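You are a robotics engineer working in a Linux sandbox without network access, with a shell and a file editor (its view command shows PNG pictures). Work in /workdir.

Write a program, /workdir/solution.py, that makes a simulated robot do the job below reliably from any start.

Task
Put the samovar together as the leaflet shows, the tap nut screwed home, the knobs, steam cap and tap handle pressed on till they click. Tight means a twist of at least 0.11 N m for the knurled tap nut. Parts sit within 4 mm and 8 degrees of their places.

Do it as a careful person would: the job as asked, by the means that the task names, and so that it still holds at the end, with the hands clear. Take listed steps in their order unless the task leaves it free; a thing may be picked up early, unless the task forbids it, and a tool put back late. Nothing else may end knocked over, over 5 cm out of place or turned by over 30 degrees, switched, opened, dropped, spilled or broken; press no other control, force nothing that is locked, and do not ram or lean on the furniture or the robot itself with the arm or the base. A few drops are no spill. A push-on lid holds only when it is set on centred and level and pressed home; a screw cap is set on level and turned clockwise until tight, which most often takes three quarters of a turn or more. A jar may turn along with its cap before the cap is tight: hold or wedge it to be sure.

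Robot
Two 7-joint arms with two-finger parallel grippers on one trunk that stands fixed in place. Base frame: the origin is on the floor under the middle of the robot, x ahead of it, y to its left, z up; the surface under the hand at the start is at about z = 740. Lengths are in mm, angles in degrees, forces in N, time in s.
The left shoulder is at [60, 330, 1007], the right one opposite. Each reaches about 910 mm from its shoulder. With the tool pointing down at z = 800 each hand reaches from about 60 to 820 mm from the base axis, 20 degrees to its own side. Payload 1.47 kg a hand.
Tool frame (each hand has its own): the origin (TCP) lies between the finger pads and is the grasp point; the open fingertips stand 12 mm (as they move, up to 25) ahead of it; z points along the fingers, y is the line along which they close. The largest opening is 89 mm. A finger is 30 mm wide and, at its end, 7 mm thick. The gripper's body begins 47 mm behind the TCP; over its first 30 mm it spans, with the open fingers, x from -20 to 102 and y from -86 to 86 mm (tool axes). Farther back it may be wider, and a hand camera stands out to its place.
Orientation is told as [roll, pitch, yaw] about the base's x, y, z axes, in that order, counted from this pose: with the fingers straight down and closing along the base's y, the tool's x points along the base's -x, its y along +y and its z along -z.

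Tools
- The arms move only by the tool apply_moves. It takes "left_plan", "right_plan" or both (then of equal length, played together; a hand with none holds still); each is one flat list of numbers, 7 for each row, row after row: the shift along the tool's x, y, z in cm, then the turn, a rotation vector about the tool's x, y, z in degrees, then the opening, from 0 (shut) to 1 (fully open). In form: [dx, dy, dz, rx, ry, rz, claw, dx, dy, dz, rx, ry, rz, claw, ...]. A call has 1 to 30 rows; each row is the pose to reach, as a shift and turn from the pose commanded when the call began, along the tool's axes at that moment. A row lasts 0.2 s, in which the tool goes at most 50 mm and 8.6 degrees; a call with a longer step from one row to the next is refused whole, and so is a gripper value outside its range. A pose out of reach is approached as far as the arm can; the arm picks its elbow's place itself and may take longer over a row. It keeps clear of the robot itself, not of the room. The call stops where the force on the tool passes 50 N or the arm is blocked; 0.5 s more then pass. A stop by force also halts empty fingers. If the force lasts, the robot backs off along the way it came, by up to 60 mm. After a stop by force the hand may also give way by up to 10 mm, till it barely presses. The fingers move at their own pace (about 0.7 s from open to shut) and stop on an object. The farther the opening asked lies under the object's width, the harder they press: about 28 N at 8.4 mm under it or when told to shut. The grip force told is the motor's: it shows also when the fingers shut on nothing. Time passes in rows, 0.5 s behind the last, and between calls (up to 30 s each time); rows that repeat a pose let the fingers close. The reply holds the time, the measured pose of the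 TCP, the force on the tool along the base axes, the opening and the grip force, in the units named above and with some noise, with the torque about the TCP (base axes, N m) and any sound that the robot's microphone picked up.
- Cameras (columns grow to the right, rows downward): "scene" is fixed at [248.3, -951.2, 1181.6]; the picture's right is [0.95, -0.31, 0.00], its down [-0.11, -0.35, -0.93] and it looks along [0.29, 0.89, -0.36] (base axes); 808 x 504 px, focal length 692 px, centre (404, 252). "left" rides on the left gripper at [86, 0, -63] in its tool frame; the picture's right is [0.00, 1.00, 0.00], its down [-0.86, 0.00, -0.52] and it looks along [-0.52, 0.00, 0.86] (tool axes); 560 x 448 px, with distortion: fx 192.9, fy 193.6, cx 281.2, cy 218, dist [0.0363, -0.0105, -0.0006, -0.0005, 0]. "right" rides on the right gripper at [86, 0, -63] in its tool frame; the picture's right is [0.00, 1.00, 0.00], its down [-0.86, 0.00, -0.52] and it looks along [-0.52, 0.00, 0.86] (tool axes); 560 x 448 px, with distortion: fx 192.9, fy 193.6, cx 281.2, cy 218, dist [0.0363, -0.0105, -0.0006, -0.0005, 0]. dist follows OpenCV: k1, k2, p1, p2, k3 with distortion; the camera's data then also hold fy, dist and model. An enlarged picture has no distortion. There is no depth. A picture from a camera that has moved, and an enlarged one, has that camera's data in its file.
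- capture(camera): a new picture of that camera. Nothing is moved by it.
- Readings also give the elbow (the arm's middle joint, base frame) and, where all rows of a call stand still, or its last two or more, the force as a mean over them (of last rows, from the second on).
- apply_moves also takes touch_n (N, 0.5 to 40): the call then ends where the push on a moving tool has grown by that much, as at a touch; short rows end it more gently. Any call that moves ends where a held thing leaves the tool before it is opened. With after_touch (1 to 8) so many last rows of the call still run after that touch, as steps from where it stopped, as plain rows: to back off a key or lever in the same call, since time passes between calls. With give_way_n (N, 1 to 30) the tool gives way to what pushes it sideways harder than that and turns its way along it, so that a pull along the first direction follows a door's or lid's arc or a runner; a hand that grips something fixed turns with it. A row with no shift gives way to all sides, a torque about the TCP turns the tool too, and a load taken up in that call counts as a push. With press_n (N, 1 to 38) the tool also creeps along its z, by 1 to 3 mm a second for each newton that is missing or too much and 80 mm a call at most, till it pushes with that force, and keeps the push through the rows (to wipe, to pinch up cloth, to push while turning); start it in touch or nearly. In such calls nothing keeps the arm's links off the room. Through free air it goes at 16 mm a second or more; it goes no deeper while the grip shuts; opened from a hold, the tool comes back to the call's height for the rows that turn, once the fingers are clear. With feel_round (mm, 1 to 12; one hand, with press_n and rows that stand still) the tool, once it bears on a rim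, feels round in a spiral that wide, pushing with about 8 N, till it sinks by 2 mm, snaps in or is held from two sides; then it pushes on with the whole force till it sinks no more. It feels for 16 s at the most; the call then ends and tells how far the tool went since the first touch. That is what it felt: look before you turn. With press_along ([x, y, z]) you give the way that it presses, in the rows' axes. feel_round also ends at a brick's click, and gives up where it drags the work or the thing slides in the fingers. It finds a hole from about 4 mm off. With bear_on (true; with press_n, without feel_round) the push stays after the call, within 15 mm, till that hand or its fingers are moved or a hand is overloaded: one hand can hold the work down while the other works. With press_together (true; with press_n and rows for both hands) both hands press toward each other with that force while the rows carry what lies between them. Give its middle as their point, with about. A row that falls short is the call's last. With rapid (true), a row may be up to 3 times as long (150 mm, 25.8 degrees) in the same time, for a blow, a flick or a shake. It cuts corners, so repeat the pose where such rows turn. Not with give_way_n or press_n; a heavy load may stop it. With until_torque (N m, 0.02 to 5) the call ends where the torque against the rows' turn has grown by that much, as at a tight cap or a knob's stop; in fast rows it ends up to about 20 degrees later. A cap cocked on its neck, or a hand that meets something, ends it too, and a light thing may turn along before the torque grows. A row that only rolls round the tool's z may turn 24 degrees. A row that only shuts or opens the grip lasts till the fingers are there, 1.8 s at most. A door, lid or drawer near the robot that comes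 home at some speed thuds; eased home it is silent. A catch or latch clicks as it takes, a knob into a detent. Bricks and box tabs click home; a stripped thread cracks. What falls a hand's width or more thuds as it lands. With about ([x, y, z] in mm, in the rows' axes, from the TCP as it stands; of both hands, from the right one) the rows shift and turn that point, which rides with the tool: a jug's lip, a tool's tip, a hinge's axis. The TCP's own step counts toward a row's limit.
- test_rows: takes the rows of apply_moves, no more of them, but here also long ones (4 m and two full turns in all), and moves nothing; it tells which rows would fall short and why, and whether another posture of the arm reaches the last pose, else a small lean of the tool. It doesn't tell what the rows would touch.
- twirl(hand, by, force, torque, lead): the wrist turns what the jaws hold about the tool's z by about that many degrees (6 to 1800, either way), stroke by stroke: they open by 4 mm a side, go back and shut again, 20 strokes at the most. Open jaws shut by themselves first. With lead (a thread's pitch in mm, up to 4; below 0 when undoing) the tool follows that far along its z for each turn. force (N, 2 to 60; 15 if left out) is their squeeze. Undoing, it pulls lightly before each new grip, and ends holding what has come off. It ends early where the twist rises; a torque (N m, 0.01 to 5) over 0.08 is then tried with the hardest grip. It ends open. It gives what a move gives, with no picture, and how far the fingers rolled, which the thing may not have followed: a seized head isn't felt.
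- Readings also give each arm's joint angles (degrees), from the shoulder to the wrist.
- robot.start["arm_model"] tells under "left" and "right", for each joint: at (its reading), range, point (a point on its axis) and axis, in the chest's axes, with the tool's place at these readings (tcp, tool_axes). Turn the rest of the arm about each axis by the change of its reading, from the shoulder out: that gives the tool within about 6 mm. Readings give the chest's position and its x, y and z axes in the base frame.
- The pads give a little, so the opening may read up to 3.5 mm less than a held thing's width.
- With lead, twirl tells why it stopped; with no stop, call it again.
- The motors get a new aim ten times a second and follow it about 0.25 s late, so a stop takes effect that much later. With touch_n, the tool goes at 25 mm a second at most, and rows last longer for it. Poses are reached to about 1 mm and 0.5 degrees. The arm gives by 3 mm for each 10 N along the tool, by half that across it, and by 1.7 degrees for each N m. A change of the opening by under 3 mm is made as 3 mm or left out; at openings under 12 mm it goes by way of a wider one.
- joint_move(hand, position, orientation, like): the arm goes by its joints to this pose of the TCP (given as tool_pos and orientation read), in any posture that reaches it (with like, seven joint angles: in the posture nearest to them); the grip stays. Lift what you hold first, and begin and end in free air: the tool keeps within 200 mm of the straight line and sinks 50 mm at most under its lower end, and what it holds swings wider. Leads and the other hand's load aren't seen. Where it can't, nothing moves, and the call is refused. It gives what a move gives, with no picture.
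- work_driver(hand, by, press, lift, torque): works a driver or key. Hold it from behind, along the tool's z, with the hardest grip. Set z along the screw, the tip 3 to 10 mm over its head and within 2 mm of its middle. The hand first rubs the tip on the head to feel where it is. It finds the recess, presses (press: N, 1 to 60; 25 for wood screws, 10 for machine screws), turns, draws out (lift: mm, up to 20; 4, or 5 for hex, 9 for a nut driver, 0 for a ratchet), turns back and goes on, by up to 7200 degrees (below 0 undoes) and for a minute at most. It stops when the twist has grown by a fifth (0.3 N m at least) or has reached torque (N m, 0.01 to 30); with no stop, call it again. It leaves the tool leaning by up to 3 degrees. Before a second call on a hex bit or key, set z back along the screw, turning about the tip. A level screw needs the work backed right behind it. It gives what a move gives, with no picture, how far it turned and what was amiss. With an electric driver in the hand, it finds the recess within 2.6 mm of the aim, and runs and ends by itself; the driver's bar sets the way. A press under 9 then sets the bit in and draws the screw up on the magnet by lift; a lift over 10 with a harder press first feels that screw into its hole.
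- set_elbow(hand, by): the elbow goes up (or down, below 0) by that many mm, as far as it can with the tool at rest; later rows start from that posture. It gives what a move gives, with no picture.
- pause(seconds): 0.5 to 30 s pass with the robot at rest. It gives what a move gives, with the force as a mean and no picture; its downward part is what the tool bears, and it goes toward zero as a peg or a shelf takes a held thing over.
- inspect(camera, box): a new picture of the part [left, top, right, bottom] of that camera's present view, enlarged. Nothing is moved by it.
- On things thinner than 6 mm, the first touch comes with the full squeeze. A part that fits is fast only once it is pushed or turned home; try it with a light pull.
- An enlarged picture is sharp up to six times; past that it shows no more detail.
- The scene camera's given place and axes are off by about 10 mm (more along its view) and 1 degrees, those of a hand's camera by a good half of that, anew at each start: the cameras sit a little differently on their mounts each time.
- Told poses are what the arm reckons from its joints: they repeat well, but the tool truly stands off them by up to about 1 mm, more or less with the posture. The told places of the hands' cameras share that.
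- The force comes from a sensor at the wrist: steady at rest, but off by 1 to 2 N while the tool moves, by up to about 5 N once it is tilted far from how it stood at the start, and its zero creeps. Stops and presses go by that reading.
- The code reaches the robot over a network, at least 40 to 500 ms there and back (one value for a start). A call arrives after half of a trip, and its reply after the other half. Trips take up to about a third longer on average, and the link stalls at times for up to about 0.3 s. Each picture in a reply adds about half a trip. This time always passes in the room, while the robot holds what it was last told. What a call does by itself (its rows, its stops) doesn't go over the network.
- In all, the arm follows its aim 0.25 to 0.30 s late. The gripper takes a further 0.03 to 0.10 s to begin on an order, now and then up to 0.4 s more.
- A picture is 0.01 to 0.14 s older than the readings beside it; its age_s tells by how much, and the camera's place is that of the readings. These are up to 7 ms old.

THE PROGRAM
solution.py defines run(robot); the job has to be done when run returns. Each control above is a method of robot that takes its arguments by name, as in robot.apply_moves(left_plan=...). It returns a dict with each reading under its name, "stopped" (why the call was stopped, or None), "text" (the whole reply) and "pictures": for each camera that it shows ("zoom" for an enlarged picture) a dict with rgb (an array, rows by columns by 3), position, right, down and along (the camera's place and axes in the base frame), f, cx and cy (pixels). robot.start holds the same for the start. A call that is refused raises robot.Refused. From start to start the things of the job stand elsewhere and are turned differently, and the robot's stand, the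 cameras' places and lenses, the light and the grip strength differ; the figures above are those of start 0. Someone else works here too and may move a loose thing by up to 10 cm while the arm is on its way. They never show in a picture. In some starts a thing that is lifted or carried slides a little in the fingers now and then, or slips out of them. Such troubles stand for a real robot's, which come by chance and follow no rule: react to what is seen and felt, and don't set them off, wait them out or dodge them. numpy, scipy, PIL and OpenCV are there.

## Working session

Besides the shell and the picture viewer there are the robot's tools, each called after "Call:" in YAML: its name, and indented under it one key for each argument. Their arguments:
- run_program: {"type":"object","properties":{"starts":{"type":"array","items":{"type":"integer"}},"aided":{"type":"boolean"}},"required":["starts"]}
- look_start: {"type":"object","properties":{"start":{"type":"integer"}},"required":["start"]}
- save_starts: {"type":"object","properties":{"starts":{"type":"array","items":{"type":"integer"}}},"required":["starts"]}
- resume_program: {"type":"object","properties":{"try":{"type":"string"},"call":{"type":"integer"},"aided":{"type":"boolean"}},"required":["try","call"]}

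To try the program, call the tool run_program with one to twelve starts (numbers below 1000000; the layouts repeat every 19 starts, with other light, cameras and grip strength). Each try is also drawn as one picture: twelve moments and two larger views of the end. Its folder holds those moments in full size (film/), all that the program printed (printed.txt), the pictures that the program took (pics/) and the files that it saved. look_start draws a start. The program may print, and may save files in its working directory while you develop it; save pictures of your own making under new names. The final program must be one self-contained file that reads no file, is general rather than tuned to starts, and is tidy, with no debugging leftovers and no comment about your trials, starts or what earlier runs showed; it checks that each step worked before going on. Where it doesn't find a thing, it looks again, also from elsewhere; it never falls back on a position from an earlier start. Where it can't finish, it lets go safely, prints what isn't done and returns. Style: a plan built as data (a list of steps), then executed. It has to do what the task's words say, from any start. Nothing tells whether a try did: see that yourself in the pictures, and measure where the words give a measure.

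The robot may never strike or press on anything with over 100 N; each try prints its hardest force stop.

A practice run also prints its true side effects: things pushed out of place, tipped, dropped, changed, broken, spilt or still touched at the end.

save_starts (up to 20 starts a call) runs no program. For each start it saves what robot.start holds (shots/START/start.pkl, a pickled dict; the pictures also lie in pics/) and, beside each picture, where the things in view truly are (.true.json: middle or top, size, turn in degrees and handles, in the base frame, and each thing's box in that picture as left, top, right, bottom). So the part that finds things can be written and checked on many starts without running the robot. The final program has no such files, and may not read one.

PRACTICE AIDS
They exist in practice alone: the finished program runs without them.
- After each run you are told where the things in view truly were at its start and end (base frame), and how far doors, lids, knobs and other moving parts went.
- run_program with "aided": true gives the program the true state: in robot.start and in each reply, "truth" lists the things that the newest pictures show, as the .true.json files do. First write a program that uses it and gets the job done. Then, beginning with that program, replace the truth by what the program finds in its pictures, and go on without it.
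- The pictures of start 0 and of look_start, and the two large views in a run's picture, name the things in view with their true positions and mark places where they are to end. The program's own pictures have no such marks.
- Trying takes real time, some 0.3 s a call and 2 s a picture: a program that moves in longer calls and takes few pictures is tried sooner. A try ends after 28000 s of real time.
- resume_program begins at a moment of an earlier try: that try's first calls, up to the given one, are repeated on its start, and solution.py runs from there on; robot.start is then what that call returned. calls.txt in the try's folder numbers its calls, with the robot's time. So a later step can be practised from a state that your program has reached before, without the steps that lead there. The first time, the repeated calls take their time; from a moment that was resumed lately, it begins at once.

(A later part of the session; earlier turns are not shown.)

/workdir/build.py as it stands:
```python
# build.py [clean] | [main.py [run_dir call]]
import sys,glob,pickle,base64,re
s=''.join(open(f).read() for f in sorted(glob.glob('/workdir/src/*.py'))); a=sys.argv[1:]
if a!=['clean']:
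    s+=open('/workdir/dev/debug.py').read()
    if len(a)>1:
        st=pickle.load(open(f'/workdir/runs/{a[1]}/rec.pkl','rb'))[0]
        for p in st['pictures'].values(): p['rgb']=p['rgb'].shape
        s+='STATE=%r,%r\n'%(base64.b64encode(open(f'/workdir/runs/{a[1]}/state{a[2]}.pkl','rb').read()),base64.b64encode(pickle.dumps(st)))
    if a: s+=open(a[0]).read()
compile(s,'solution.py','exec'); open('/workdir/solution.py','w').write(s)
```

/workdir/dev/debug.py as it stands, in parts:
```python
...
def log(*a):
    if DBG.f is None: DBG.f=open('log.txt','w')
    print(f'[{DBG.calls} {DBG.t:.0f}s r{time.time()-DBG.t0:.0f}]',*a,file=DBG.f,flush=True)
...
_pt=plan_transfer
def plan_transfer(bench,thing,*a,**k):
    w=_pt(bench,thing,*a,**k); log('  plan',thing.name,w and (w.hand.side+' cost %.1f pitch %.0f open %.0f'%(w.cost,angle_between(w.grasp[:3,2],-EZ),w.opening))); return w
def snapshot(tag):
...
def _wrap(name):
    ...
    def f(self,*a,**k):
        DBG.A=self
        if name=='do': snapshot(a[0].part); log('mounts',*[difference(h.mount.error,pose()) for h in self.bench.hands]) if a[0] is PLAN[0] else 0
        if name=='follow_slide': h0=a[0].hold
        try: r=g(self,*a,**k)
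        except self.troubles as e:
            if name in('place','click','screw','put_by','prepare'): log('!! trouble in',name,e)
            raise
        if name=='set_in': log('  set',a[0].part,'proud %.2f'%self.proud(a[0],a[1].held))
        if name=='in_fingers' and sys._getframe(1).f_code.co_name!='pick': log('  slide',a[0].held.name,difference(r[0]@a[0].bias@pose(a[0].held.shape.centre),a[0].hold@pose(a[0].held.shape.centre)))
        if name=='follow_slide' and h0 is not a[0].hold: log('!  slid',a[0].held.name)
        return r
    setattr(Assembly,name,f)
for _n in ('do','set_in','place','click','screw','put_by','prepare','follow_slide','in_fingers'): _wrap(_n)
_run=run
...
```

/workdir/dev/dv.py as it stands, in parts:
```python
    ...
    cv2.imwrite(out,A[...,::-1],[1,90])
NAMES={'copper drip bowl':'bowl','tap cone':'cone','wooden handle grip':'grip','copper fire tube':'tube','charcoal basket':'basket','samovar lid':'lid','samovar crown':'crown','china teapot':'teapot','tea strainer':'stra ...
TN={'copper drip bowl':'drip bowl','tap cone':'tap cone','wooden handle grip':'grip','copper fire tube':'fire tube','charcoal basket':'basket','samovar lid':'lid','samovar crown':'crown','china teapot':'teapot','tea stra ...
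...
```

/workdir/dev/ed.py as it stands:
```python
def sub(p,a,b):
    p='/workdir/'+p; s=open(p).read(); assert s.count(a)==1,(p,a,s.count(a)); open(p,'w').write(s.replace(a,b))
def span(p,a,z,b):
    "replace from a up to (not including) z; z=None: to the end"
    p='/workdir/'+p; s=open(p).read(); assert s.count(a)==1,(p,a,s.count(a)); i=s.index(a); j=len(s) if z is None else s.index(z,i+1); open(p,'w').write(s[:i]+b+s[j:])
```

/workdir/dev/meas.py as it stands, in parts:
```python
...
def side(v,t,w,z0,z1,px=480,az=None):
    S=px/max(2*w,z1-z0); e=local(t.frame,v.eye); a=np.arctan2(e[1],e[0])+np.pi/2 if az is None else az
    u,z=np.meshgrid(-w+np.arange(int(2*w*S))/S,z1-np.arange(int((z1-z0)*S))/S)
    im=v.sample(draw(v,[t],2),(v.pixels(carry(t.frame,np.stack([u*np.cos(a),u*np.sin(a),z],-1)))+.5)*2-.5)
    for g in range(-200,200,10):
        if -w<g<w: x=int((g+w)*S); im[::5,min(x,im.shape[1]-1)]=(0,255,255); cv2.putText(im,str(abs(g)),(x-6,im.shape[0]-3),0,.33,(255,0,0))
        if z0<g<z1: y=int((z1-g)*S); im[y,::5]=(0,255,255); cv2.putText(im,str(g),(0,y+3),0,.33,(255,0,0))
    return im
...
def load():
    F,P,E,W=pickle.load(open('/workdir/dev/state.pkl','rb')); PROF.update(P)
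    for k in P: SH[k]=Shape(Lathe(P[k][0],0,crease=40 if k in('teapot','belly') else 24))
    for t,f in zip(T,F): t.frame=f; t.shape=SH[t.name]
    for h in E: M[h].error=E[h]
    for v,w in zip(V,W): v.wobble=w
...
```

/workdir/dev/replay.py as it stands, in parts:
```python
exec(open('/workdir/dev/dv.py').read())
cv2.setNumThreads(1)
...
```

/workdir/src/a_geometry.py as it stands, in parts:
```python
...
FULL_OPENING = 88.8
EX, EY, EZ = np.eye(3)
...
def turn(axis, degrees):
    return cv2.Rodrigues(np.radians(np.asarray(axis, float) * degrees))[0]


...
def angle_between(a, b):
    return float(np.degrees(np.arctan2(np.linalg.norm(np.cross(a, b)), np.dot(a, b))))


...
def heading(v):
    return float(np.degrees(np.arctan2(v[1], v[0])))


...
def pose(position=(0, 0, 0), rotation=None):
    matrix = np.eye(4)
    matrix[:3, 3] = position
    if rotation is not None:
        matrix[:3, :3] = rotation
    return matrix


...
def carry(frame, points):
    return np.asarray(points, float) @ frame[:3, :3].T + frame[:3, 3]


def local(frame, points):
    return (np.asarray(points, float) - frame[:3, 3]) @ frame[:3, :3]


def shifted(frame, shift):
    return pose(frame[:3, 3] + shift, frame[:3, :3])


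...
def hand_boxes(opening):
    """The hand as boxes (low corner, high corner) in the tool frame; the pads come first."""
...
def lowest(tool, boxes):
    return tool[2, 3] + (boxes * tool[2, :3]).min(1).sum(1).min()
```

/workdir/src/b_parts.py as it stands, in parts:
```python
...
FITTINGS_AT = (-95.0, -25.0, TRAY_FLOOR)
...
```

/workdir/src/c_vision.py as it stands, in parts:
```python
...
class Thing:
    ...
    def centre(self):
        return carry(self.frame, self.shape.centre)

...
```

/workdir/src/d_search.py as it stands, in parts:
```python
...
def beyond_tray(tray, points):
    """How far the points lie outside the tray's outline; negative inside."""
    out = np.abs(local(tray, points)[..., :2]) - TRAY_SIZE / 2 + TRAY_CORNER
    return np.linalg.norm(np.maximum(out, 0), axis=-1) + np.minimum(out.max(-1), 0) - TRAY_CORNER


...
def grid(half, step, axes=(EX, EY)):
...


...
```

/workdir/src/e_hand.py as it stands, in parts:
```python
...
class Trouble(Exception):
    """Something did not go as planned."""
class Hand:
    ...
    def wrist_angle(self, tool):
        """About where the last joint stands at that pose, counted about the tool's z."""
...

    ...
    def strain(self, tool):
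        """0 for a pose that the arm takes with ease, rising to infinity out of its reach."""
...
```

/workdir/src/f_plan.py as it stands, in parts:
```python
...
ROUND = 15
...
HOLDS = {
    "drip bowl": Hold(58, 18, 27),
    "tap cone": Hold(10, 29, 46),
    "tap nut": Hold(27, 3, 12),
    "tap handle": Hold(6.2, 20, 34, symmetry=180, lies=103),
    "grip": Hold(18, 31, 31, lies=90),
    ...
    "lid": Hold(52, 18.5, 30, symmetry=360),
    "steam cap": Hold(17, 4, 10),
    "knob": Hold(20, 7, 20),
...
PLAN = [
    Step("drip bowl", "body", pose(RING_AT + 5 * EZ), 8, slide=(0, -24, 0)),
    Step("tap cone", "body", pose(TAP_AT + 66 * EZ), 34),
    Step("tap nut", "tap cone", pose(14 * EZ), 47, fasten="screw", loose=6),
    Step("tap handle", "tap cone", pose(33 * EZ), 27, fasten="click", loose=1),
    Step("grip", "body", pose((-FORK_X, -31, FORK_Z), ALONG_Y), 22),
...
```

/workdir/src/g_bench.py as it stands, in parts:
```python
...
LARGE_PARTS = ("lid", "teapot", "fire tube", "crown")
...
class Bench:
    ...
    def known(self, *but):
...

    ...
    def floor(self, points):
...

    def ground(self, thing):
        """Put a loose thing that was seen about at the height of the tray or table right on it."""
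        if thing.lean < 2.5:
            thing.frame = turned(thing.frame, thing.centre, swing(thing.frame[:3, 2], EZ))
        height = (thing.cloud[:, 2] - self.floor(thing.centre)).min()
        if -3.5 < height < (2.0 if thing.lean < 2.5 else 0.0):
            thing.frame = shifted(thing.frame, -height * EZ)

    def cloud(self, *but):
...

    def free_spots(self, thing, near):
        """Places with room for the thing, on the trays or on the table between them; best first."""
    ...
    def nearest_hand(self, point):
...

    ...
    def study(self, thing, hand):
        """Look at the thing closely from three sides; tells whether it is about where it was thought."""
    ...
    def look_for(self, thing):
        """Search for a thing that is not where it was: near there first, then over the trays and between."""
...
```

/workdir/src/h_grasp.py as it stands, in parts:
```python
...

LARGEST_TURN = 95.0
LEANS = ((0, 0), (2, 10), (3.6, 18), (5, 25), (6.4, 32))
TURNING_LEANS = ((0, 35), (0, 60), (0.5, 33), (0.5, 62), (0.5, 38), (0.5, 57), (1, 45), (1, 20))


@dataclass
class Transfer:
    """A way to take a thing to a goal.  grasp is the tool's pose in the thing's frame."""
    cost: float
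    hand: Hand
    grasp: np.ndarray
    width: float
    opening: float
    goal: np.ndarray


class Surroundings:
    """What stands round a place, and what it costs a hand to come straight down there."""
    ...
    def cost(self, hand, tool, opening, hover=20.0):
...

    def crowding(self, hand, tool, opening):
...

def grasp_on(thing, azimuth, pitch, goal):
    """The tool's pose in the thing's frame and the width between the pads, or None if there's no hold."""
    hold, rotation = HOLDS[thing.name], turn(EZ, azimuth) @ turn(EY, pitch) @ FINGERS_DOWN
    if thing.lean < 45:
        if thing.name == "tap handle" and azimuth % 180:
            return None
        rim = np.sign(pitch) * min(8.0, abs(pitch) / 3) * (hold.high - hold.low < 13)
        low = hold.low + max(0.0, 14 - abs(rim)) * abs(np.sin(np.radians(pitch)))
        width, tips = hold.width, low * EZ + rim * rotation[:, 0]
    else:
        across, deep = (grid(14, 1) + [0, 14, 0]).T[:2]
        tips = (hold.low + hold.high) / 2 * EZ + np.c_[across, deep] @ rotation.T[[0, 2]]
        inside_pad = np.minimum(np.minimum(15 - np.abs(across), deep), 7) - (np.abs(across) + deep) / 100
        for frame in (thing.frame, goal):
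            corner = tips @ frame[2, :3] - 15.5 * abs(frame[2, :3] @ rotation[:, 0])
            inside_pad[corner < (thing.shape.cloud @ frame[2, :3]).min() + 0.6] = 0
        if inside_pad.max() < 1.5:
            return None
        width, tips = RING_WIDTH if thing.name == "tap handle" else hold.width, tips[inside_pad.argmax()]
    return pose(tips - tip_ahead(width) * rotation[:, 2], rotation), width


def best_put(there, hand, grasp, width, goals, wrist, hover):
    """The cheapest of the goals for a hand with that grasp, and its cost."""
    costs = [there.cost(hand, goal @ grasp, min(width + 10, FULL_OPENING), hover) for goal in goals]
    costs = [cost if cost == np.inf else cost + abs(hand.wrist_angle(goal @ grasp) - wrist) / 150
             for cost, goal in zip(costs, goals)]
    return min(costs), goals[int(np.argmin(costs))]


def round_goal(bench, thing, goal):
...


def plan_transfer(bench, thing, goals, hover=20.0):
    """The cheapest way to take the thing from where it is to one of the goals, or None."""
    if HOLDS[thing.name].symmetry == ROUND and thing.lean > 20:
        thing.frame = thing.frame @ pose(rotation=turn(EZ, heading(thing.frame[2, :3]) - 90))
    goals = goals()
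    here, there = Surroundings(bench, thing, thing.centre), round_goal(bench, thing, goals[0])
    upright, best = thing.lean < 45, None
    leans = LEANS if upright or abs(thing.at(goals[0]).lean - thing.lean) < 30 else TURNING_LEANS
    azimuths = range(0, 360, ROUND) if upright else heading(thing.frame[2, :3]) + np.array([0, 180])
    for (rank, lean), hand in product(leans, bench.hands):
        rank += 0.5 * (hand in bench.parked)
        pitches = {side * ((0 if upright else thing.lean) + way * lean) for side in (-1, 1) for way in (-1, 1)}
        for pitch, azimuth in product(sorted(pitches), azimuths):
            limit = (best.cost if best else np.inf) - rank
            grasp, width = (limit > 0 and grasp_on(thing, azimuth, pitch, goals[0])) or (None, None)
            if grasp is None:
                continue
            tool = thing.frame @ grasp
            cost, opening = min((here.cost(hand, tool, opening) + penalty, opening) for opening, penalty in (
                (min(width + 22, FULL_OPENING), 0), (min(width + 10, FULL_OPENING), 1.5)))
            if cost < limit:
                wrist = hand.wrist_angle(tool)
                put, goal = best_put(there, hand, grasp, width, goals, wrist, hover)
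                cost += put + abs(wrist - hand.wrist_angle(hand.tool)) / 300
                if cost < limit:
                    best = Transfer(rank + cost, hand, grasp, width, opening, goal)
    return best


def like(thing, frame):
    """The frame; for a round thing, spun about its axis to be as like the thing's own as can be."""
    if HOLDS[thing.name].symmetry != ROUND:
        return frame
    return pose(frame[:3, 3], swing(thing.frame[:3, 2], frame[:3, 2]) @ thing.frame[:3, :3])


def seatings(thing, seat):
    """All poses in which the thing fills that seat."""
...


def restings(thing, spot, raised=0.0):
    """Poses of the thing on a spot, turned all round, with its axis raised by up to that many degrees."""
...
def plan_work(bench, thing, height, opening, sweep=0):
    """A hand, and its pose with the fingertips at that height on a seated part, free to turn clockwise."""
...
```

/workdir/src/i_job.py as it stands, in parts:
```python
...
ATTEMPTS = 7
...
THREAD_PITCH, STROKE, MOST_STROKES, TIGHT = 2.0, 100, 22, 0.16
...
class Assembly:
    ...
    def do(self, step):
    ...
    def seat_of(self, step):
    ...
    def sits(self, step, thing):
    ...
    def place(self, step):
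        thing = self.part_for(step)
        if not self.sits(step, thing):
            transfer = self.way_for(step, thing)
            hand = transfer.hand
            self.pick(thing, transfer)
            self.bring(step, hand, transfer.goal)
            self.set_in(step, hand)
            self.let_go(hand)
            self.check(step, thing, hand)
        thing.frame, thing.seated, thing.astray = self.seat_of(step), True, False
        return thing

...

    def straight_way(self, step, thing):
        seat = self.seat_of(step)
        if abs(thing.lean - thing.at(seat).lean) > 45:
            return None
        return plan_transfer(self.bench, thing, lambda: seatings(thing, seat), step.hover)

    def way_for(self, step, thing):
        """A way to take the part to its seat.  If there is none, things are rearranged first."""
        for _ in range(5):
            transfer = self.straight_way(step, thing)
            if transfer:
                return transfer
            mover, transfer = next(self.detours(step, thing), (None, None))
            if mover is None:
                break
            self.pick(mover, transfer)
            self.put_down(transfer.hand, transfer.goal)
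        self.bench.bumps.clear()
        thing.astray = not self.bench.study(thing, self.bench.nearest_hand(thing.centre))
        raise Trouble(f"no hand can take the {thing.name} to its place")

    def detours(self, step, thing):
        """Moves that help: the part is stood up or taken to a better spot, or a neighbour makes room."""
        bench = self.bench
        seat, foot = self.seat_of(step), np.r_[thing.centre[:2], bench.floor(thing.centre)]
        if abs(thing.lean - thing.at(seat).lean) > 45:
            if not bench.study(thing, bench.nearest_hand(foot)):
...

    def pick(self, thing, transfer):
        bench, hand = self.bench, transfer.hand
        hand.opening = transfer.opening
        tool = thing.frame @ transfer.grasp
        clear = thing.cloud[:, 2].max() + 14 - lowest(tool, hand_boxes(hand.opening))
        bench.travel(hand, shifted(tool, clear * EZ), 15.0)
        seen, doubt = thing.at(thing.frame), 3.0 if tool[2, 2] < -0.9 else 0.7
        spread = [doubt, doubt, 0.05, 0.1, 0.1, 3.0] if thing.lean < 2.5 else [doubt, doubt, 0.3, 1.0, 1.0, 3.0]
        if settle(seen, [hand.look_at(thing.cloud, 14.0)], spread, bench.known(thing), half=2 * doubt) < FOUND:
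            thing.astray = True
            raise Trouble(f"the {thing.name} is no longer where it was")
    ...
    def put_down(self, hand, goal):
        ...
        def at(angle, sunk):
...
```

```bash
cd /workdir && export OMP_NUM_THREADS=1 && cat > dev/plantest.py <<'EOF'
exec(open('/workdir/dev/dv.py').read())
class R: Refused=ValueError
def world(s):
    R.start=pickle.load(open(f'/workdir/shots/{s}/start.pkl','rb')); A=Assembly(R); b=A.bench; T={}
    for f in glob.glob(f'/workdir/shots/{s}/pics/*.true.json'):
        for q in json.load(open(f))['things']: T[q['name'],tuple(q['centre'])]=q
    rails=[q['centre'] for q in T.values() if 'grip' in q['name'] and q['centre'][2]>753.5]
    xs=[q['centre'] for q in T.values() if TN.get(q['name']) not in LARGE_PARTS+('body',None)]
    r=rails[0]; y=min((r[1]-95,r[1]-40),key=lambda y:abs(y-(np.max(xs,0)[1]+np.min(xs,0)[1])/2)) if len(rails)<2 else min(p[1] for p in rails)-40
    b.trays=[pose((r[0]+95,y+610,740)),pose((r[0]+95,y,740))]; b.fittings.frame=b.trays[1]@pose(FITTINGS_AT)
    for tray in b.trays:
        g=carry(tray,grid(200,4)); b.fixtures.append(g[np.abs(beyond_tray(tray,g)+3)<3]+8*EZ)
    for q in T.values():
        if q['name'] not in TN: continue
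        t=next(t for t in b.things if t.name==TN[q['name']] and t.frame is None)
        Rm=turn(EZ,q['yaw'])@turn(EX,90 if t.name=='grip' else q['tilt'])
        t.frame=pose(q['centre'],Rm)@pose(-(t.shape.centre if t.name!='body' else np.array([0,-54,75]))); b.ground(t)
    for t in b.things:
        if t.frame is None:
            if t.name!='steam cap': print('  (no truth for',t.name,')')
            t.frame=pose((0,0,0)); t.frame=pose(b.free_spots(t,b.trays[t.name not in LARGE_PARTS][:3,3])[0])
    return A
def d(tool): return '%.0f'%(angle_between(tool[:3,2],-EZ)*np.sign(tool[2,0]+1e-9))
if __name__=='__main__':
  for s in sys.argv[1:]:
    A=world(s); b=A.bench; out=[]; t0=time.time()
    def pick(thing,tr):
        tr.hand.held=thing; b.parked={h for h in b.hands if h is not tr.hand}
        if tr.cost>4.5 or thing.name=='tap handle': out.append(f'{thing.name}:{tr.hand.side[0]}{tr.cost:.0f}({d(thing.frame@tr.grasp)},{d(tr.goal@tr.grasp)})')
    def put(hand,goal):
        t=hand.held; out.append('>%.0f'%np.linalg.norm(t.frame[:2,3]-goal[:2,3])); t.frame=goal; hand.held=None
        if t.lean<15: t.frame=restings(t,np.r_[t.frame[:2,3],b.floor(t.centre)],15)[0]
    def bring(step,hand,goal): hand.held.frame=goal; hand.held=None
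    def work(step,thing):
        h,tool=plan_work(b,thing,*((3,37,STROKE) if step.fasten=='screw' else (thing.shape.height,0.)))
        if d(tool) not in('0','-0'): out.append(f'{step.fasten} {thing.name}:{h.side[0]}({d(tool)})')
    A.pick,A.put_down,A.bring,A.click,A.screw=pick,put,bring,work,work
    A.set_in=A.let_go=A.check=A.get_clear=lambda *a:None; b.study=lambda *a:True; ATTEMPTS=1
    try:
        for st in PLAN: A.do(st)
    except Trouble as e: out.append('FAIL '+str(e))
    print(s,'%.0fs'%(time.time()-t0),b.body.frame[:2,3].round(),round(heading(-b.body.frame[:3,1])),' '.join(out),flush=True)
EOF
(timeout 550 python3 dev/plantest.py 0 1 2 3 4 5 6 7 8 9 > /tmp/a.txt 2>&1 & timeout 550 python3 dev/plantest.py 10 11 12 13 14 15 16 17 18 > /tmp/b.txt 2>&1; wait); cat /tmp/a.txt /tmp/b.txt | cut -c1-420
```

```text
0 5s [560. -16.] 88 tap handle:r0(0,0) >128 tap handle:r7(-33,62) >18 tap handle:r1(0,0) basket:r6(0,0)
Traceback (most recent call last):
  File "/workdir/dev/plantest.py", line 26, in <module>
    A=world(s); b=A.bench; out=[]; t0=time.time()
  File "/workdir/dev/plantest.py", line 9, in world
    r=rails[0]; y=min((r[1]-95,r[1]-40),key=lambda y:abs(y-(np.max(xs,0)[1]+np.min(xs,0)[1])/2)) if len(rails)<2 else min(p[1] for p in rails)-40
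      ~~~~~^^^
IndexError: list index out of range
Traceback (most recent call last):
  File "/workdir/dev/plantest.py", line 26, in <module>
    A=world(s); b=A.bench; out=[]; t0=time.time()
  File "/workdir/dev/plantest.py", line 9, in world
    r=rails[0]; y=min((r[1]-95,r[1]-40),key=lambda y:abs(y-(np.max(xs,0)[1]+np.min(xs,0)[1])/2)) if len(rails)<2 else min(p[1] for p in rails)-40
      ~~~~~^^^
IndexError: list index out of range
```

```bash
cd /workdir && export OMP_NUM_THREADS=1 && python3 - <<'EOF'
exec(open('/workdir/dev/ed.py').read())
sub('dev/plantest.py',"    r=rails[0];","    rails=rails or [np.median(xs,0)+[-95,95,0]]; r=rails[0];")
EOF
(timeout 550 python3 dev/plantest.py 1 2 3 4 5 6 7 8 9 > /tmp/a.txt 2>&1 & timeout 550 python3 dev/plantest.py 10 11 12 13 14 15 16 17 18 > /tmp/b.txt 2>&1; wait); cat /tmp/a.txt /tmp/b.txt | cut -c1-520
```

```text
Trouble: no hand can take the grip to its place
1 7s [433. -37.] 172 tap handle:r4(60,-35) >18 tap handle:r1(0,0) >82 >147 >0 >0 >0 FAIL no hand can take the grip to its place
2 4s [490.  87.] 172 tap handle:r5(60,-32) >21 tap handle:r1(0,0) basket:l5(0,0)
Trouble: no hand can take the grip to its place
3 7s [563.  23.] 175 tap handle:r12(-33,62) >21 tap handle:r2(0,0) >99 >185 >96 >13 >0 FAIL no hand can take the grip to its place
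Trouble: no hand can take the grip to its place
4 12s [451. -99.] 179 tap handle:r6(-35,60) >21 tap handle:r1(0,0) >166 >112 >291 >0 >0 FAIL no hand can take the grip to its place
5 4s [463. 100.] 176 tap handle:r4(60,-35) >19 tap handle:r1(0,0) basket:l5(0,0)
6 3s [451. -45.] -172 tap handle:r5(-35,60) >22 tap handle:r2(0,0) grip:l13(-25,-25) basket:r6(0,0)
7 3s [528. -35.] 168 tap handle:r5(57,-38) >19 tap handle:r2(0,0) basket:r6(0,0)
8 3s [469.  -8.] 3 tap handle:r10(-33,62) >21 tap handle:r2(0,0) grip:r10(-25,-25) basket:r6(0,0)
9 5s [458.  26.] 102 tap handle:l10(-35,60) >22 tap handle:r2(0,0) basket:r6(0,0) steam cap:l6(-10,-10)
Trouble: no hand can take the grip to its place
10 18s [626.  53.] -180 tap handle:r12(-33,62) >21 tap handle:r1(0,0) >165 >141 grip:r7(0,0) >35 >49 >0 FAIL no hand can take the grip to its place
11 4s [604. -73.] 84 tap handle:r11(-35,60) >18 tap handle:r1(0,0) grip:r5(0,0) basket:r6(0,0) lid:l5(-10,-10) teapot:l6(10,10)
12 3s [582.  -6.] -172 tap handle:r3(60,-35) >18 tap handle:r1(0,0) basket:r6(0,0) strainer:r5(0,0)
Trouble: no hand can take the tap handle to its place
13 23s [409.  83.] -8 >228 grip:r7(-18,-18) >247 >218 >254 >22 FAIL no hand can take the tap handle to its place
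14 5s [719.  64.] 179 tap handle:r18(-35,60) >24 tap handle:r4(0,0) grip:l9(18,18) grip:r16(18,18) basket:r14(32,32) lid:l7(10,10) steam cap:r8(18,18) knob:r15(32,32) click knob:l(-10) knob:r10(-25,-25) click knob:r(18) crown:l6(18,18) teapot:l8(18,18) strainer:r13(32,32) teapot lid:r11(32,32)
Trouble: no hand can take the grip to its place
15 13s [464.  -1.] -179 tap handle:r3(0,0) >101 tap handle:r5(-33,62) >20 tap handle:r2(0,0) >117 >89 >154 >0 >0 FAIL no hand can take the grip to its place
Trouble: no hand can take the tap handle to its place
16 19s [403.  74.] 6 >88 >205 >271 >140 knob:r5(-10,-10) >285 FAIL no hand can take the tap handle to its place
17 4s [516.  83.] -93 tap handle:r11(60,-35) >19 tap handle:r2(0,0) basket:r6(0,0) strainer:r5(0,0)
18 4s [470. -28.] -178 tap handle:l7(60,-35) >24 tap handle:r2(0,0) basket:r6(0,0) knob:l6(10,10)
```

```bash
cd /workdir && export OMP_NUM_THREADS=1 && cat > /tmp/t.py <<'EOF'
__name__='x'
exec(open('/workdir/dev/plantest.py').read())
for s in (1,3,4,15):
    A=world(s); b=A.bench
    for t in b.things:
        if t.name=='grip':
            o=[]
            for st in PLAN[4:6]:
                w=A.straight_way(st,t); o.append(w and round(w.cost,1))
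            here=Surroundings(b,t,t.centre); goal=A.seat_of(PLAN[4])
            g=[grasp_on(t,az,p,goal) for az in heading(t.frame[2,:3])+np.array([0,180]) for p in (-90,90)]
            print(s,t.centre,local(b.trays[1],t.centre),b.floor(t.centre),o,[x and (round(here.cost(b.hands[1],t.frame@x[0],28.),1),round(lowest(t.frame@x[0],hand_boxes(28.)),1)) for x in g])
EOF
python3 /tmp/t.py | sed 's/np.float64//g'
```

```text
1 [ 245. -462.  749.] [-165. -127.    9.] 740.0 [None, None] [(inf, (441.0)), (inf, (742.2)), (inf, (742.2)), (inf, (441.0))]
1 [ 425. -350.  753.] [ 15. -15.  13.] 744.0 [(2.3), (2.2)] [(inf, (445.0)), ((0.0), (746.2)), (inf, (746.2)), (inf, (445.0))]
3 [ 418. -183.  754.] [-95.  95.  14.] 744.0 [(2.3), (2.1)] [(inf, (446.0)), ((3.2), (747.2)), ((2.0), (747.2)), (inf, (446.0))]
3 [ 419. -282.  753.] [-94.  -4.  13.] 744.0 [None, None] [(inf, (445.0)), (inf, (746.2)), (inf, (746.2)), (inf, (445.0))]
4 [ 284. -403.  753.] [-96. -42.  13.] 744.0 [(3.2), (3.3)] [(inf, (445.0)), (inf, (746.2)), (inf, (746.2)), (inf, (445.0))]
4 [ 284. -315.  753.] [-96.  46.  13.] 744.0 [None, None] [(inf, (445.0)), ((inf), (746.2)), ((inf), (746.2)), (inf, (445.0))]
15 [ 241. -193.  749.] [-169.   82.    9.] 740.0 [None, None] [(inf, (441.0)), (inf, (742.2)), (inf, (742.2)), (inf, (441.0))]
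15 [ 315. -235.  754.] [-95.  40.  14.] 744.0 [(5.0), (4.4)] [(inf, (446.0)), ((3.2), (747.2)), ((2.0), (747.2)), (inf, (446.0))]
```

```bash
cd /workdir && export OMP_NUM_THREADS=1 && cat > /tmp/t.py <<'EOF'
__name__='x'
exec(open('/workdir/dev/plantest.py').read())
for s in range(19):
    A=world(s); b=A.bench
    t=next(t for t in b.things if t.name=='tap handle'); foot=np.r_[t.centre[:2],b.floor(t.centre)]
    near=sorted((round(float(KDTree(o.cloud[:,:2]).query(t.cloud[:,:2])[0].min())),o.name) for o in b.known(t))[:2]
    w=plan_transfer(b,t,lambda:restings(t,foot,95)); o=''
    if w:
        here,there=Surroundings(b,t,t.centre),round_goal(b,t,w.goal); a,c=t.frame@w.grasp,w.goal@w.grasp; h=w.hand
        o='%s %.0f pick %s strain %.1f crowd %.1f hd %.0f| put %s strain %.1f crowd %.1f hd %.0f'%(h.side[0],w.cost,d(a),h.strain(a),here.crowding(h,a,w.opening),heading(a[:3,2]),d(c),h.strain(c),there.crowding(h,c,42),heading(c[:3,2]))
    print(s,t.centre.round(),local(b.trays[1],t.centre)[:2].round(),'head %.0f'%heading(t.frame[:3,2]),near,o)
EOF
python3 /tmp/t.py | sed 's/np.float64//g'
```

```text
0 [ 483. -336.  751.] [-13. -61.] head 29 [(24, 'tap cone'), (40, 'teapot lid')] 
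1 [ 410. -423.  751.] [  0. -88.] head -101 [(42, 'grip'), (45, 'tap nut')] r 5 pick -35 strain 0.0 crowd 1.2 hd 79| put 60 strain 0.0 crowd 2.0 hd 49
2 [ 420. -355.  752.] [ -40. -130.] head -66 [(39, 'tap nut'), (67, 'steam cap')] r 5 pick 60 strain 0.0 crowd 4.0 hd 114| put -32 strain 0.0 crowd 1.1 hd -51
3 [ 450. -401.  752.] [ -63. -123.] head -178 [(18, 'tap nut'), (20, 'knob')] r 18 pick -33 strain 5.2 crowd 6.1 hd 2| put 62 strain 0.0 crowd 2.1 hd 47
4 [ 333. -420.  751.] [-47. -59.] head 24 [(15, 'grip'), (31, 'fittings')] 
5 [ 361. -313.  751.] [-49. -88.] head -126 [(40, 'tap nut'), (49, 'tap cone')] r 5 pick 62 strain 0.0 crowd 2.8 hd 54| put -33 strain 0.0 crowd 1.1 hd -51
6 [ 398. -448.  751.] [-16. -77.] head -70 [(30, 'tap cone'), (50, 'steam cap')] r 7 pick -35 strain 0.0 crowd 3.2 hd 110| put 60 strain 0.0 crowd 2.0 hd 35
7 [ 354. -436.  751.] [-106. -111.] head 82 [(17, 'tap nut'), (39, 'knob')] r 5 pick 57 strain 0.0 crowd 2.6 hd -98| put -38 strain 0.0 crowd 1.3 hd 37
8 [ 583. -446.  751.] [  23. -121.] head -179 [(14, 'tap cone'), (32, 'teapot lid')] r 11 pick -38 strain 4.3 crowd 3.3 hd 1| put 57 strain 0.0 crowd 2.6 hd -119
9 [ 366. -350.  752.] [ -94. -125.] head 176 [(53, 'knob'), (72, 'fittings')] l 9 pick -35 strain 0.3 crowd 3.2 hd -4| put 60 strain 2.6 crowd 2.0 hd -34
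10 [ 428. -319.  751.] [ -2. -32.] head -163 [(14, 'knob'), (20, 'tap cone')] 
11 [ 536. -337.  751.] [-24. -12.] head 49 [(20, 'knob'), (30, 'drip bowl')] r 13 pick -38 strain 0.0 crowd 6.3 hd -131| put 57 strain 0.0 crowd 2.6 hd -56
12 [ 449. -400.  751.] [-95. -85.] head -92 [(14, 'tap cone'), (25, 'fittings')] r 4 pick 60 strain 0.0 crowd 2.7 hd 88| put -35 strain 0.0 crowd 1.2 hd -92
13 [ 343. -200.  751.] [-123.   18.] head -50 [(4, 'fittings'), (27, 'grip')] 
14 [ 651. -322.  751.] [ 41. -47.] head 169 [(6, 'knob'), (31, 'strainer')] r 18 pick -35 strain 3.1 crowd 3.2 hd -11| put 60 strain 7.1 crowd 2.7 hd 19
15 [ 445. -325.  751.] [ 35. -50.] head 66 [(28, 'teapot lid'), (34, 'strainer')] 
16 [ 445. -335.  751.] [   0. -113.] head 164 [(45, 'steam cap'), (67, 'tap nut')] 
17 [ 457. -381.  751.] [  -3. -106.] head -47 [(36, 'tap nut'), (39, 'knob')] r 11 pick 60 strain 0.5 crowd 7.0 hd 133| put -35 strain 0.5 crowd 1.2 hd -47
18 [ 447. -381.  751.] [ 37. -56.] head 157 [(16, 'teapot lid'), (44, 'strainer')] l 9 pick 57 strain 0.3 crowd 3.9 hd -23| put -38 strain 0.5 crowd 2.0 hd -23
```

```bash
cd /workdir && export OMP_NUM_THREADS=1 && cat > /tmp/e.py <<'EOF'
exec(open('/workdir/dev/ed.py').read())
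span('src/i_job.py','    def straight_way(','    def pick(','''    def way_for(self, step, thing):
        """A way to take the part to its seat; first it is stood up, or things are rearranged, if need be."""
        bench, seat = self.bench, self.seat_of(step)
        if lies_wrong(thing, seat) and not bench.study(thing, bench.nearest_hand(thing.centre)):
            bench.look_for(thing)
        for _ in range(6):
            transfer = plan_advance(bench, thing, seat, step.hover)
            if transfer is None or transfer.cost > AWKWARD:
                transfer = plan_detour(bench, thing, seat, step.hover, transfer) or plan_clearing(bench, thing)
            if transfer is None:
                break
            if transfer.thing is thing and self.sits(step, thing.at(shifted(transfer.goal, step.loose * EZ))):
                return transfer
            self.pick(transfer)
            self.put_down(transfer.hand, transfer.goal)
        bench.bumps.clear()
        thing.astray = True
        raise Trouble(f"no hand can take the {thing.name} to its place")

''')
sub('src/i_job.py','''    def pick(self, thing, transfer):
        bench, hand = self.bench, transfer.hand
''','''    def pick(self, transfer):
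        bench, hand, thing = self.bench, transfer.hand, transfer.thing
''')
sub('src/i_job.py','self.pick(thing, transfer)','self.pick(transfer)')
sub('src/h_grasp.py','    hand: Hand\n','    hand: Hand\n    thing: Thing\n')
sub('src/h_grasp.py','LARGEST_TURN = 95.0\n','''LARGEST_TURN = 95.0
EASY, AWKWARD = 5.5, 8.0

# Choices, each led by its cost: how far the tool leans; how much wider the fingers open, how much higher they grip.
''')
sub('src/h_grasp.py','(1, 45), (1, 20))\n','(1, 45), (1, 20))\nSQUEEZES = ((0, 22, 0), (1.5, 10, 0), (5, 10, 3.5), (8, 5, 0), (10, 5, 3.5))\n')
span('src/h_grasp.py','    leans = LEANS if upright','def like(','''    turning = not upright and abs(thing.at(goals[0]).lean - thing.lean) > 30
    azimuths = range(0, 360, ROUND) if upright else heading(thing.frame[2, :3]) + np.array([0, 180])
    for (squeeze, spare, higher), (slant, lean), hand in product(SQUEEZES, TURNING_LEANS if turning else LEANS, bench.hands):
        rank = squeeze + slant + 0.5 * (hand in bench.parked)
        pitches = {side * ((0 if upright else thing.lean) + way * lean) for side in (-1, 1) for way in (-1, 1)}
        for pitch, azimuth in product(sorted(pitches), azimuths):
            limit = (best.cost if best else np.inf) - rank
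            grasp, width = grasp_on(thing, azimuth, pitch, goals[0]) if limit > 0 else (None, None)
            if grasp is None or turning and higher:
                continue
            grasp, opening = shifted(grasp, higher * thing.frame[2, :3]), min(width + spare, FULL_OPENING)
            cost = here.cost(hand, thing.frame @ grasp, opening)
            if cost < limit:
                wrist = hand.wrist_angle(thing.frame @ grasp)
                put, goal = best_put(there, hand, grasp, width, goals, wrist, hover)
                cost += put + abs(wrist - hand.wrist_angle(hand.tool)) / 300
                if cost < limit:
                    best = Transfer(rank + cost, hand, thing, grasp, width, opening, goal)
    return best


def lies_wrong(thing, seat):
    return abs(thing.lean - thing.at(seat).lean) > 45


def plan_advance(bench, thing, seat, hover, spots=4):
    """The transfer to the seat or, for a thing that lies, the one that stands it up on the tray; or None."""
    if not lies_wrong(thing, seat):
        return plan_transfer(bench, thing, lambda: seatings(thing, seat), hover)
    transfers = [plan_transfer(bench, thing, lambda: restings(thing, spot, LARGEST_TURN))
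                 for spot in [bench.under(thing), *bench.free_spots(thing, thing.centre)[:spots]]]
    return min(filter(None, transfers), key=lambda transfer: transfer.cost, default=None)


def plan_detour(bench, thing, seat, hover, direct):
    """A move to a free spot from which the thing is got on more easily; else the direct transfer."""
    best, worst_leg, frame = direct, direct.cost - 2.5 if direct else np.inf, thing.frame
    alike = HOLDS[thing.name].symmetry == ROUND and thing.lean < 20
    for spot in bench.free_spots(thing, (2 * thing.centre + seat[:3, 3]) / 3)[:14]:
        for turns in [slice(None)] if alike else [slice(k, k + 1) for k in range(0, 360 // ROUND, 2)]:
            first = plan_transfer(bench, thing, lambda: restings(thing, spot)[turns]) if worst_leg > EASY else None
            if first and first.cost < worst_leg:
                frame, thing.frame = thing.frame, first.goal
                second = plan_advance(bench, thing, seat, hover, spots=0)
                thing.frame = frame
                if second and max(first.cost, second.cost) < worst_leg:
                    best, worst_leg = first, max(first.cost, second.cost) - 0.5
    return best


def plan_clearing(bench, thing):
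    """A move that takes a close neighbour away from the thing, or None."""
    def gap(other):
        return np.linalg.norm((other.cloud - thing.centre)[:, :2], axis=1).min() - other.shape.height / 2

    for other in sorted(bench.known(thing, bench.fittings), key=gap):
        for spot in bench.free_spots(other, other.centre) if gap(other) < 80 and not other.seated else ():
            if np.linalg.norm(spot - thing.centre) > 180:
                transfer = plan_transfer(bench, other, lambda: restings(other, spot))
                if transfer:
                    return transfer
    return None


''')
s=open('/workdir/src/h_grasp.py').read()
i=s.index('def grasp_on'); j=s.index('def best_put')
s=s[:i]+s[i:j].replace('return None\n','return None, None\n').replace(", or None if there's no hold","; both None if there's no hold")+s[j:]
open('/workdir/src/h_grasp.py','w').write(s)
sub('src/g_bench.py','    def ground(','''    def under(self, thing):
        return np.r_[thing.centre[:2], self.floor(thing.centre)]

    def ground(''')
sub('dev/plantest.py','    def pick(thing,tr):\n        tr','    def pick(tr):\n        thing=tr.thing; tr')
sub('dev/debug.py',"w=_pt(bench,thing,*a,**k); log('  plan',thing.name,w and (w.hand.side+' cost %.1f pitch %.0f open %.0f'%(w.cost,angle_between(w.grasp[:3,2],-EZ),w.opening))); return w","return _pt(bench,thing,*a,**k)")
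sub('dev/debug.py',"        if name=='follow_slide': h0","        if name=='pick': w=a[0]; log('  plan',w.thing.name,w.hand.side,'cost %.1f tilt %.0f>%.0f open %.0f'%(w.cost,*[angle_between((f@w.grasp)[:3,2],-EZ)*np.sign((f@w.grasp)[2,0]) for f in (w.thing.frame,w.goal)],w.opening),'to',w.goal[:3,3])\n        if name=='follow_slide': h0")
sub('dev/debug.py',"for _n in ('do',","for _n in ('do','pick',")
EOF
python3 /tmp/e.py && (timeout 550 python3 dev/plantest.py 0 1 2 3 4 5 6 7 8 9 > /tmp/a.txt 2>&1 & timeout 550 python3 dev/plantest.py 10 11 12 13 14 15 16 17 18 > /tmp/b.txt 2>&1; wait); cat /tmp/a.txt /tmp/b.txt | sed 's/tap handle/H/g' | cut -c1-420; python3 build.py
```

```text
0 6s [560. -16.] 88 H:r1(0,0) >132 H:r5(-33,62) >19 H:r1(0,0) basket:r6(0,0)
Trouble: no hand can take the grip to its place
1 37s [433. -37.] 172 H:r4(-35,60) >115 H:r1(0,0) FAIL no hand can take the grip to its place
2 5s [490.  87.] 172 H:r5(60,-32) >162 H:r1(0,0) basket:l5(0,0)
Trouble: no hand can take the grip to its place
3 34s [563.  23.] 175 H:r1(0,0) >138 H:l6(57,-38) >21 H:r2(0,0) FAIL no hand can take the grip to its place
4 58s [451. -99.] 179 H:r5(-35,60) >146 H:r2(0,0) grip:r12(0,0) basket:r5(0,0)
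5 6s [463. 100.] 176 H:r4(60,-35) >267 H:l2(0,0) basket:l5(0,0)
6 36s [451. -45.] -172 H:r4(-35,60) >132 H:r1(0,0) grip:r11(0,0) basket:r5(0,0)
7 5s [528. -35.] 168 H:r5(57,-38) >253 H:r2(0,0) basket:r6(0,0)
8 35s [469.  -8.] 3 H:r2(0,0) >161 H:r5(-35,60) >24 H:r2(0,0) grip:r10(-25,-25) basket:r6(0,0)
9 6s [458.  26.] 102 H:l7(-35,60) >136 H:l2(0,0) basket:r6(0,0) steam cap:l6(-10,-10)
10 122s [626.  53.] -180 H:r1(0,0) >89 H:l6(60,-35) >80 H:r2(0,0) grip:l12(0,0) grip:r9(0,0) basket:l8(10,10) >179 strainer:l6(10,10) teapot lid:r7(18,18)
11 48s [604. -73.] 84 H:r7(0,0) >96 H:r4(60,-35) >165 H:r2(0,0) grip:r5(0,0) basket:r6(0,0) lid:l5(-10,-10) teapot:l6(10,10)
12 4s [582.  -6.] -172 H:r3(60,-35) >143 H:r1(0,0) basket:r6(0,0) strainer:r5(0,0)
13 60s [409.  83.] -8 H:r10(10,10) >138 H:l5(-35,60) >49 H:l2(0,0) basket:r6(0,0)
14 174s [719.  64.] 179 H:r3(0,0) >135 H:r4(-35,60) >141 H:l2(0,0) >163 grip:r10(-10,-10) >182 grip:r7(0,15) >148 basket:l11(18,18) lid:l6(10,10) steam cap:r8(18,18) >256 knob:l5(10,10) click knob:l(-10) knob:r10(-25,-25) click knob:r(18) crown:l6(18,18) teapot:l8(18,18) >95 strainer:l10(25,25) >227 teapot lid:l8(25,25)
15 66s [464.  -1.] -179 H:r3(0,0) >96 H:r4(-33,62) >96 H:r2(0,0) grip:r16(-10,-10) >216 grip:l5(0,0) basket:l5(0,0)
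```

Call:
run_program:
  starts: [20,21,22,31]
  aided: true

```text
start 20: the program ran to its end; ended at 997 s after 420 calls; force stops 0; side effects: none; picture: runs/014_start20/film.png
truly, at the start (base frame, mm): samovar body middle [380.0, -29.0, 815.0], turned -98.0 degrees; copper drip bowl middle [442.0, -280.0, 757.0], turned -90.0 degrees; tap cone middle [346.0, -335.0, 767.0], turned -47.0 degrees; wooden handle grip middle [245.0, -462.0, 749.0], turned 171.0 degrees; wooden handle grip middle [425.0, -350.0, 753.0], turned 85.0 degrees; copper fire tube middle [529.0, 204.0, 814.0], turned -87.0 degrees; charcoal basket middle [487.0, -213.0, 782.0], turned 88.0 degrees; samovar lid middle [365.0, 336.0, 759.0], turned -87.0 degrees; samovar crown middle [401.0, 203.0, 765.0], turned 137.0 degrees; china teapot middle [512.0, 333.0, 779.0], turned -87.0 degrees; tea strainer middle [505.0, -320.0, 766.0], turned -90.0 degrees; china teapot lid middle [516.0, -392.0, 759.0], turned 79.0 degrees; knurled tap nut middle [338.0, -407.0, 750.0], turned -149.0 degrees; tap handle middle [410.0, -423.0, 751.0], turned -11.0 degrees; black lid knob middle [250.0, -278.0, 751.0], turned -16.0 degrees; black lid knob middle [306.0, -329.0, 755.0], turned -53.0 degrees
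truly, at the end (base frame, mm): samovar body middle [375.0, -31.0, 815.0], turned -97.0 degrees; copper drip bowl middle [286.0, -21.0, 759.0], turned -67.0 degrees; tap cone middle [310.0, -24.0, 829.0], turned 27.0 degrees; wooden handle grip middle [245.0, -462.0, 749.0], turned 171.0 degrees; wooden handle grip middle [438.0, 67.0, 870.0], turned 83.0 degrees; copper fire tube middle [529.0, 204.0, 814.0], turned -87.0 degrees; charcoal basket middle [487.0, -213.0, 782.0], turned 88.0 degrees; samovar lid middle [365.0, 336.0, 759.0], turned -87.0 degrees; samovar crown middle [401.0, 203.0, 765.0], turned 137.0 degrees; china teapot middle [512.0, 333.0, 779.0], turned -87.0 degrees; tea strainer middle [505.0, -320.0, 766.0], turned -90.0 degrees; china teapot lid middle [516.0, -392.0, 759.0], turned 79.0 degrees; knurled tap nut middle [310.0, -24.0, 826.0], turned -80.0 degrees; tap handle middle [310.0, -24.0, 863.0], turned 84.0 degrees; black lid knob middle [250.0, -278.0, 751.0], turned -16.0 degrees; black lid knob middle [306.0, -328.0, 755.0], turned -54.0 degrees
Trouble: the tap handle does not go into its place
Trouble: the tap handle does not go into its place
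Trouble: something is in the fingers' way at the grip
Trouble: the right hand fell short of its aim
Trouble: the right hand fell short of its aim
Trouble: the right hand fell short of its aim
Trouble: the right hand fell short of its aim
Trouble: the right hand fell short of its aim
Trouble: the right hand fell short of its aim
Given up: the right hand fell short of its aim.  Not done: grip, fire tube, basket, lid, steam cap, knob, knob, crown, teapot, strainer, teapot lid.
Trouble: the right hand fell short of its aim
Trouble: the right hand fell short of its aim
Trouble: the right hand fell short of its aim
Trouble: the right hand fell short of its aim
Trouble: the right hand fell short of its aim
Trouble: the right hand fell short of its aim
Trouble: the right hand fell short of its aim

start 21: the program ran to its end; ended at 1016 s after 514 calls; force stops 0; side effects: none; picture: runs/014_start21/film.png
truly, at the start (base frame, mm): samovar body middle [437.0, 95.0, 815.0], turned -98.0 degrees; copper drip bowl middle [492.0, -180.0, 757.0], turned -90.0 degrees; tap cone middle [384.0, -251.0, 767.0], turned -170.0 degrees; wooden handle grip middle [264.0, -162.0, 749.0], turned 24.0 degrees; wooden handle grip middle [365.0, -185.0, 754.0], turned -90.0 degrees; copper fire tube middle [569.0, 302.0, 814.0], turned -89.0 degrees; charcoal basket middle [516.0, -116.0, 782.0], turned -157.0 degrees; samovar lid middle [410.0, 440.0, 759.0], turned -89.0 degrees; samovar crown middle [448.0, 300.0, 765.0], turned 7.0 degrees; china teapot middle [557.0, 431.0, 779.0], turned -89.0 degrees; tea strainer middle [555.0, -220.0, 766.0], turned -90.0 degrees; china teapot lid middle [527.0, -310.0, 759.0], turned 150.0 degrees; knurled tap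 nut middle [353.0, -326.0, 750.0], turned 34.0 degrees; tap handle middle [420.0, -355.0, 752.0], turned 24.0 degrees; black lid knob middle [417.0, -136.0, 755.0], turned 156.0 degrees; black lid knob middle [417.0, -241.0, 755.0], turned -19.0 degrees
truly, at the end (base frame, mm): samovar body middle [435.0, 92.0, 815.0], turned -96.0 degrees; copper drip bowl middle [345.0, 102.0, 760.0], turned -65.0 degrees; tap cone middle [371.0, 99.0, 829.0], turned -126.0 degrees; wooden handle grip middle [264.0, -162.0, 749.0], turned 24.0 degrees; wooden handle grip middle [367.0, -184.0, 754.0], turned -90.0 degrees; copper fire tube middle [569.0, 302.0, 814.0], turned -89.0 degrees; charcoal basket middle [518.0, -115.0, 782.0], turned -157.0 degrees; samovar lid middle [410.0, 440.0, 759.0], turned -89.0 degrees; samovar crown middle [448.0, 300.0, 765.0], turned 7.0 degrees; china teapot middle [557.0, 431.0, 779.0], turned -89.0 degrees; tea strainer middle [557.0, -219.0, 766.0], turned -90.0 degrees; china teapot lid middle [528.0, -309.0, 759.0], turned 150.0 degrees; knurled tap nut middle [371.0, 99.0, 826.0], turned 84.0 degrees; tap handle middle [357.0, -7.0, 762.0], turned 111.0 degrees; black lid knob middle [419.0, -135.0, 755.0], turned 156.0 degrees; black lid knob middle [419.0, -240.0, 755.0], turned -19.0 degrees
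Trouble: the tap handle slipped out of the fingers
Trouble: the tap handle slipped out of the fingers
Trouble: the tap handle slipped out of the fingers
Trouble: the left hand fell short of its aim
Trouble: the left hand fell short of its aim
Trouble: the tap handle is no longer where it was
Trouble: the tap handle does not go into its place
Given up: the tap handle does not go into its place.  Not done: tap handle, grip, grip, fire tube, basket, lid, steam cap, knob, knob, crown, teapot, strainer, teapot lid.

start 22: the program ran to its end; ended at 1409 s after 548 calls; force stops 0; side effects: none; picture: runs/014_start22/film.png
truly, at the start (base frame, mm): samovar body middle [509.0, 28.0, 815.0], turned -95.0 degrees; copper drip bowl middle [538.0, -295.0, 757.0], turned -172.0 degrees; tap cone middle [570.0, -356.0, 767.0], turned 132.0 degrees; wooden handle grip middle [418.0, -183.0, 754.0], turned -89.0 degrees; wooden handle grip middle [419.0, -282.0, 753.0], turned -97.0 degrees; copper fire tube middle [556.0, 232.0, 814.0], turned 52.0 degrees; charcoal basket middle [608.0, -184.0, 782.0], turned -89.0 degrees; samovar lid middle [461.0, 395.0, 759.0], turned -93.0 degrees; samovar crown middle [457.0, 238.0, 765.0], turned 81.0 degrees; china teapot middle [623.0, 413.0, 779.0], turned 177.0 degrees; tea strainer middle [610.0, -269.0, 766.0], turned -89.0 degrees; china teapot lid middle [629.0, -387.0, 759.0], turned 5.0 degrees; knurled tap nut middle [434.0, -355.0, 750.0], turned -122.0 degrees; tap handle middle [450.0, -401.0, 751.0], turned -88.0 degrees; black lid knob middle [483.0, -181.0, 755.0], turned -89.0 degrees; black lid knob middle [502.0, -401.0, 755.0], turned 138.0 degrees
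truly, at the end (base frame, mm): samovar body middle [503.0, 23.0, 815.0], turned -93.0 degrees; copper drip bowl middle [414.0, 29.0, 760.0], turned -99.0 degrees; tap cone middle [438.0, 27.0, 829.0], turned -128.0 degrees; wooden handle grip middle [564.0, 124.0, 870.0], turned -94.0 degrees; wooden handle grip middle [419.0, -278.0, 753.0], turned -97.0 degrees; copper fire tube middle [556.0, 232.0, 814.0], turned 52.0 degrees; charcoal basket middle [608.0, -182.0, 782.0], turned -89.0 degrees; samovar lid middle [461.0, 395.0, 759.0], turned -93.0 degrees; samovar crown middle [457.0, 238.0, 765.0], turned 81.0 degrees; china teapot middle [623.0, 413.0, 779.0], turned 177.0 degrees; tea strainer middle [610.0, -267.0, 766.0], turned -89.0 degrees; china teapot lid middle [628.0, -385.0, 759.0], turned 5.0 degrees; knurled tap nut middle [439.0, 26.0, 826.0], turned -75.0 degrees; tap handle middle [438.0, 27.0, 863.0], turned 84.0 degrees; black lid knob middle [483.0, -179.0, 755.0], turned -89.0 degrees; black lid knob middle [502.0, -399.0, 755.0], turned 138.0 degrees
Trouble: the right hand fell short of its aim
Trouble: the tap handle does not go into its place
Trouble: the tap handle does not go into its place
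Trouble: the tap handle does not go into its place
Trouble: no hand can take the grip to its place
Trouble: no hand can take the grip to its place
Trouble: no hand can take the grip to its place
Trouble: no hand can take the grip to its place
Trouble: no hand can take the grip to its place
Trouble: no hand can take the grip to its place
Trouble: no hand can take the grip to its place
Given up: no hand can take the grip to its place.  Not done: grip, fire tube, basket, lid, steam cap, knob, knob, crown, teapot, strainer, teapot lid.

start 31: the program ran to its end; ended at 941 s after 476 calls; force stops 0; side effects: none; picture: runs/014_start31/film.png
truly, at the start (base frame, mm): samovar body middle [529.0, -14.0, 815.0], turned -82.0 degrees; copper drip bowl middle [542.0, -280.0, 757.0], turned -90.0 degrees; tap cone middle [449.0, -357.0, 767.0], turned 52.0 degrees; wooden handle grip middle [389.0, -226.0, 753.0], turned -3.0 degrees; wooden handle grip middle [449.0, -275.0, 754.0], turned 100.0 degrees; copper fire tube middle [562.0, 202.0, 814.0], turned 113.0 degrees; charcoal basket middle [605.0, -235.0, 782.0], turned -90.0 degrees; samovar lid middle [467.0, 336.0, 759.0], turned -88.0 degrees; samovar crown middle [473.0, 201.0, 765.0], turned -88.0 degrees; china teapot middle [627.0, 362.0, 779.0], turned 4.0 degrees; tea strainer middle [605.0, -320.0, 766.0], turned -90.0 degrees; china teapot lid middle [611.0, -428.0, 759.0], turned -2.0 degrees; knurled tap nut middle [392.0, -431.0, 750.0], turned 103.0 degrees; tap handle middle [449.0, -400.0, 751.0], turned -2.0 degrees; black lid knob middle [336.0, -314.0, 751.0], turned -167.0 degrees; black lid knob middle [538.0, -409.0, 755.0], turned -60.0 degrees
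truly, at the end (base frame, mm): samovar body middle [528.0, -14.0, 815.0], turned -83.0 degrees; copper drip bowl middle [438.0, -25.0, 759.0], turned -35.0 degrees; tap cone middle [463.0, -22.0, 829.0], turned 88.0 degrees; wooden handle grip middle [565.0, 96.0, 870.0], turned -82.0 degrees; wooden handle grip middle [596.0, -110.0, 870.0], turned 98.0 degrees; copper fire tube middle [580.0, -7.0, 862.0], turned 96.0 degrees; charcoal basket middle [579.0, -7.0, 908.0], turned -63.0 degrees; samovar lid middle [580.0, -8.0, 899.0], turned -80.0 degrees; samovar crown middle [580.0, -7.0, 941.0], turned -108.0 degrees; china teapot middle [579.0, -7.0, 987.0], turned -80.0 degrees; tea strainer middle [580.0, -6.0, 1008.0], turned -66.0 degrees; china teapot lid middle [580.0, -6.0, 1039.0], turned 38.0 degrees; knurled tap nut middle [464.0, -22.0, 826.0], turned 178.0 degrees; tap handle middle [463.0, -22.0, 863.0], turned 102.0 degrees; black lid knob middle [570.0, 44.0, 908.0], turned -82.0 degrees; black lid knob middle [589.0, -59.0, 908.0], turned -19.0 degrees
Trouble: the tap cone does not go into its place
The samovar is put together.
```

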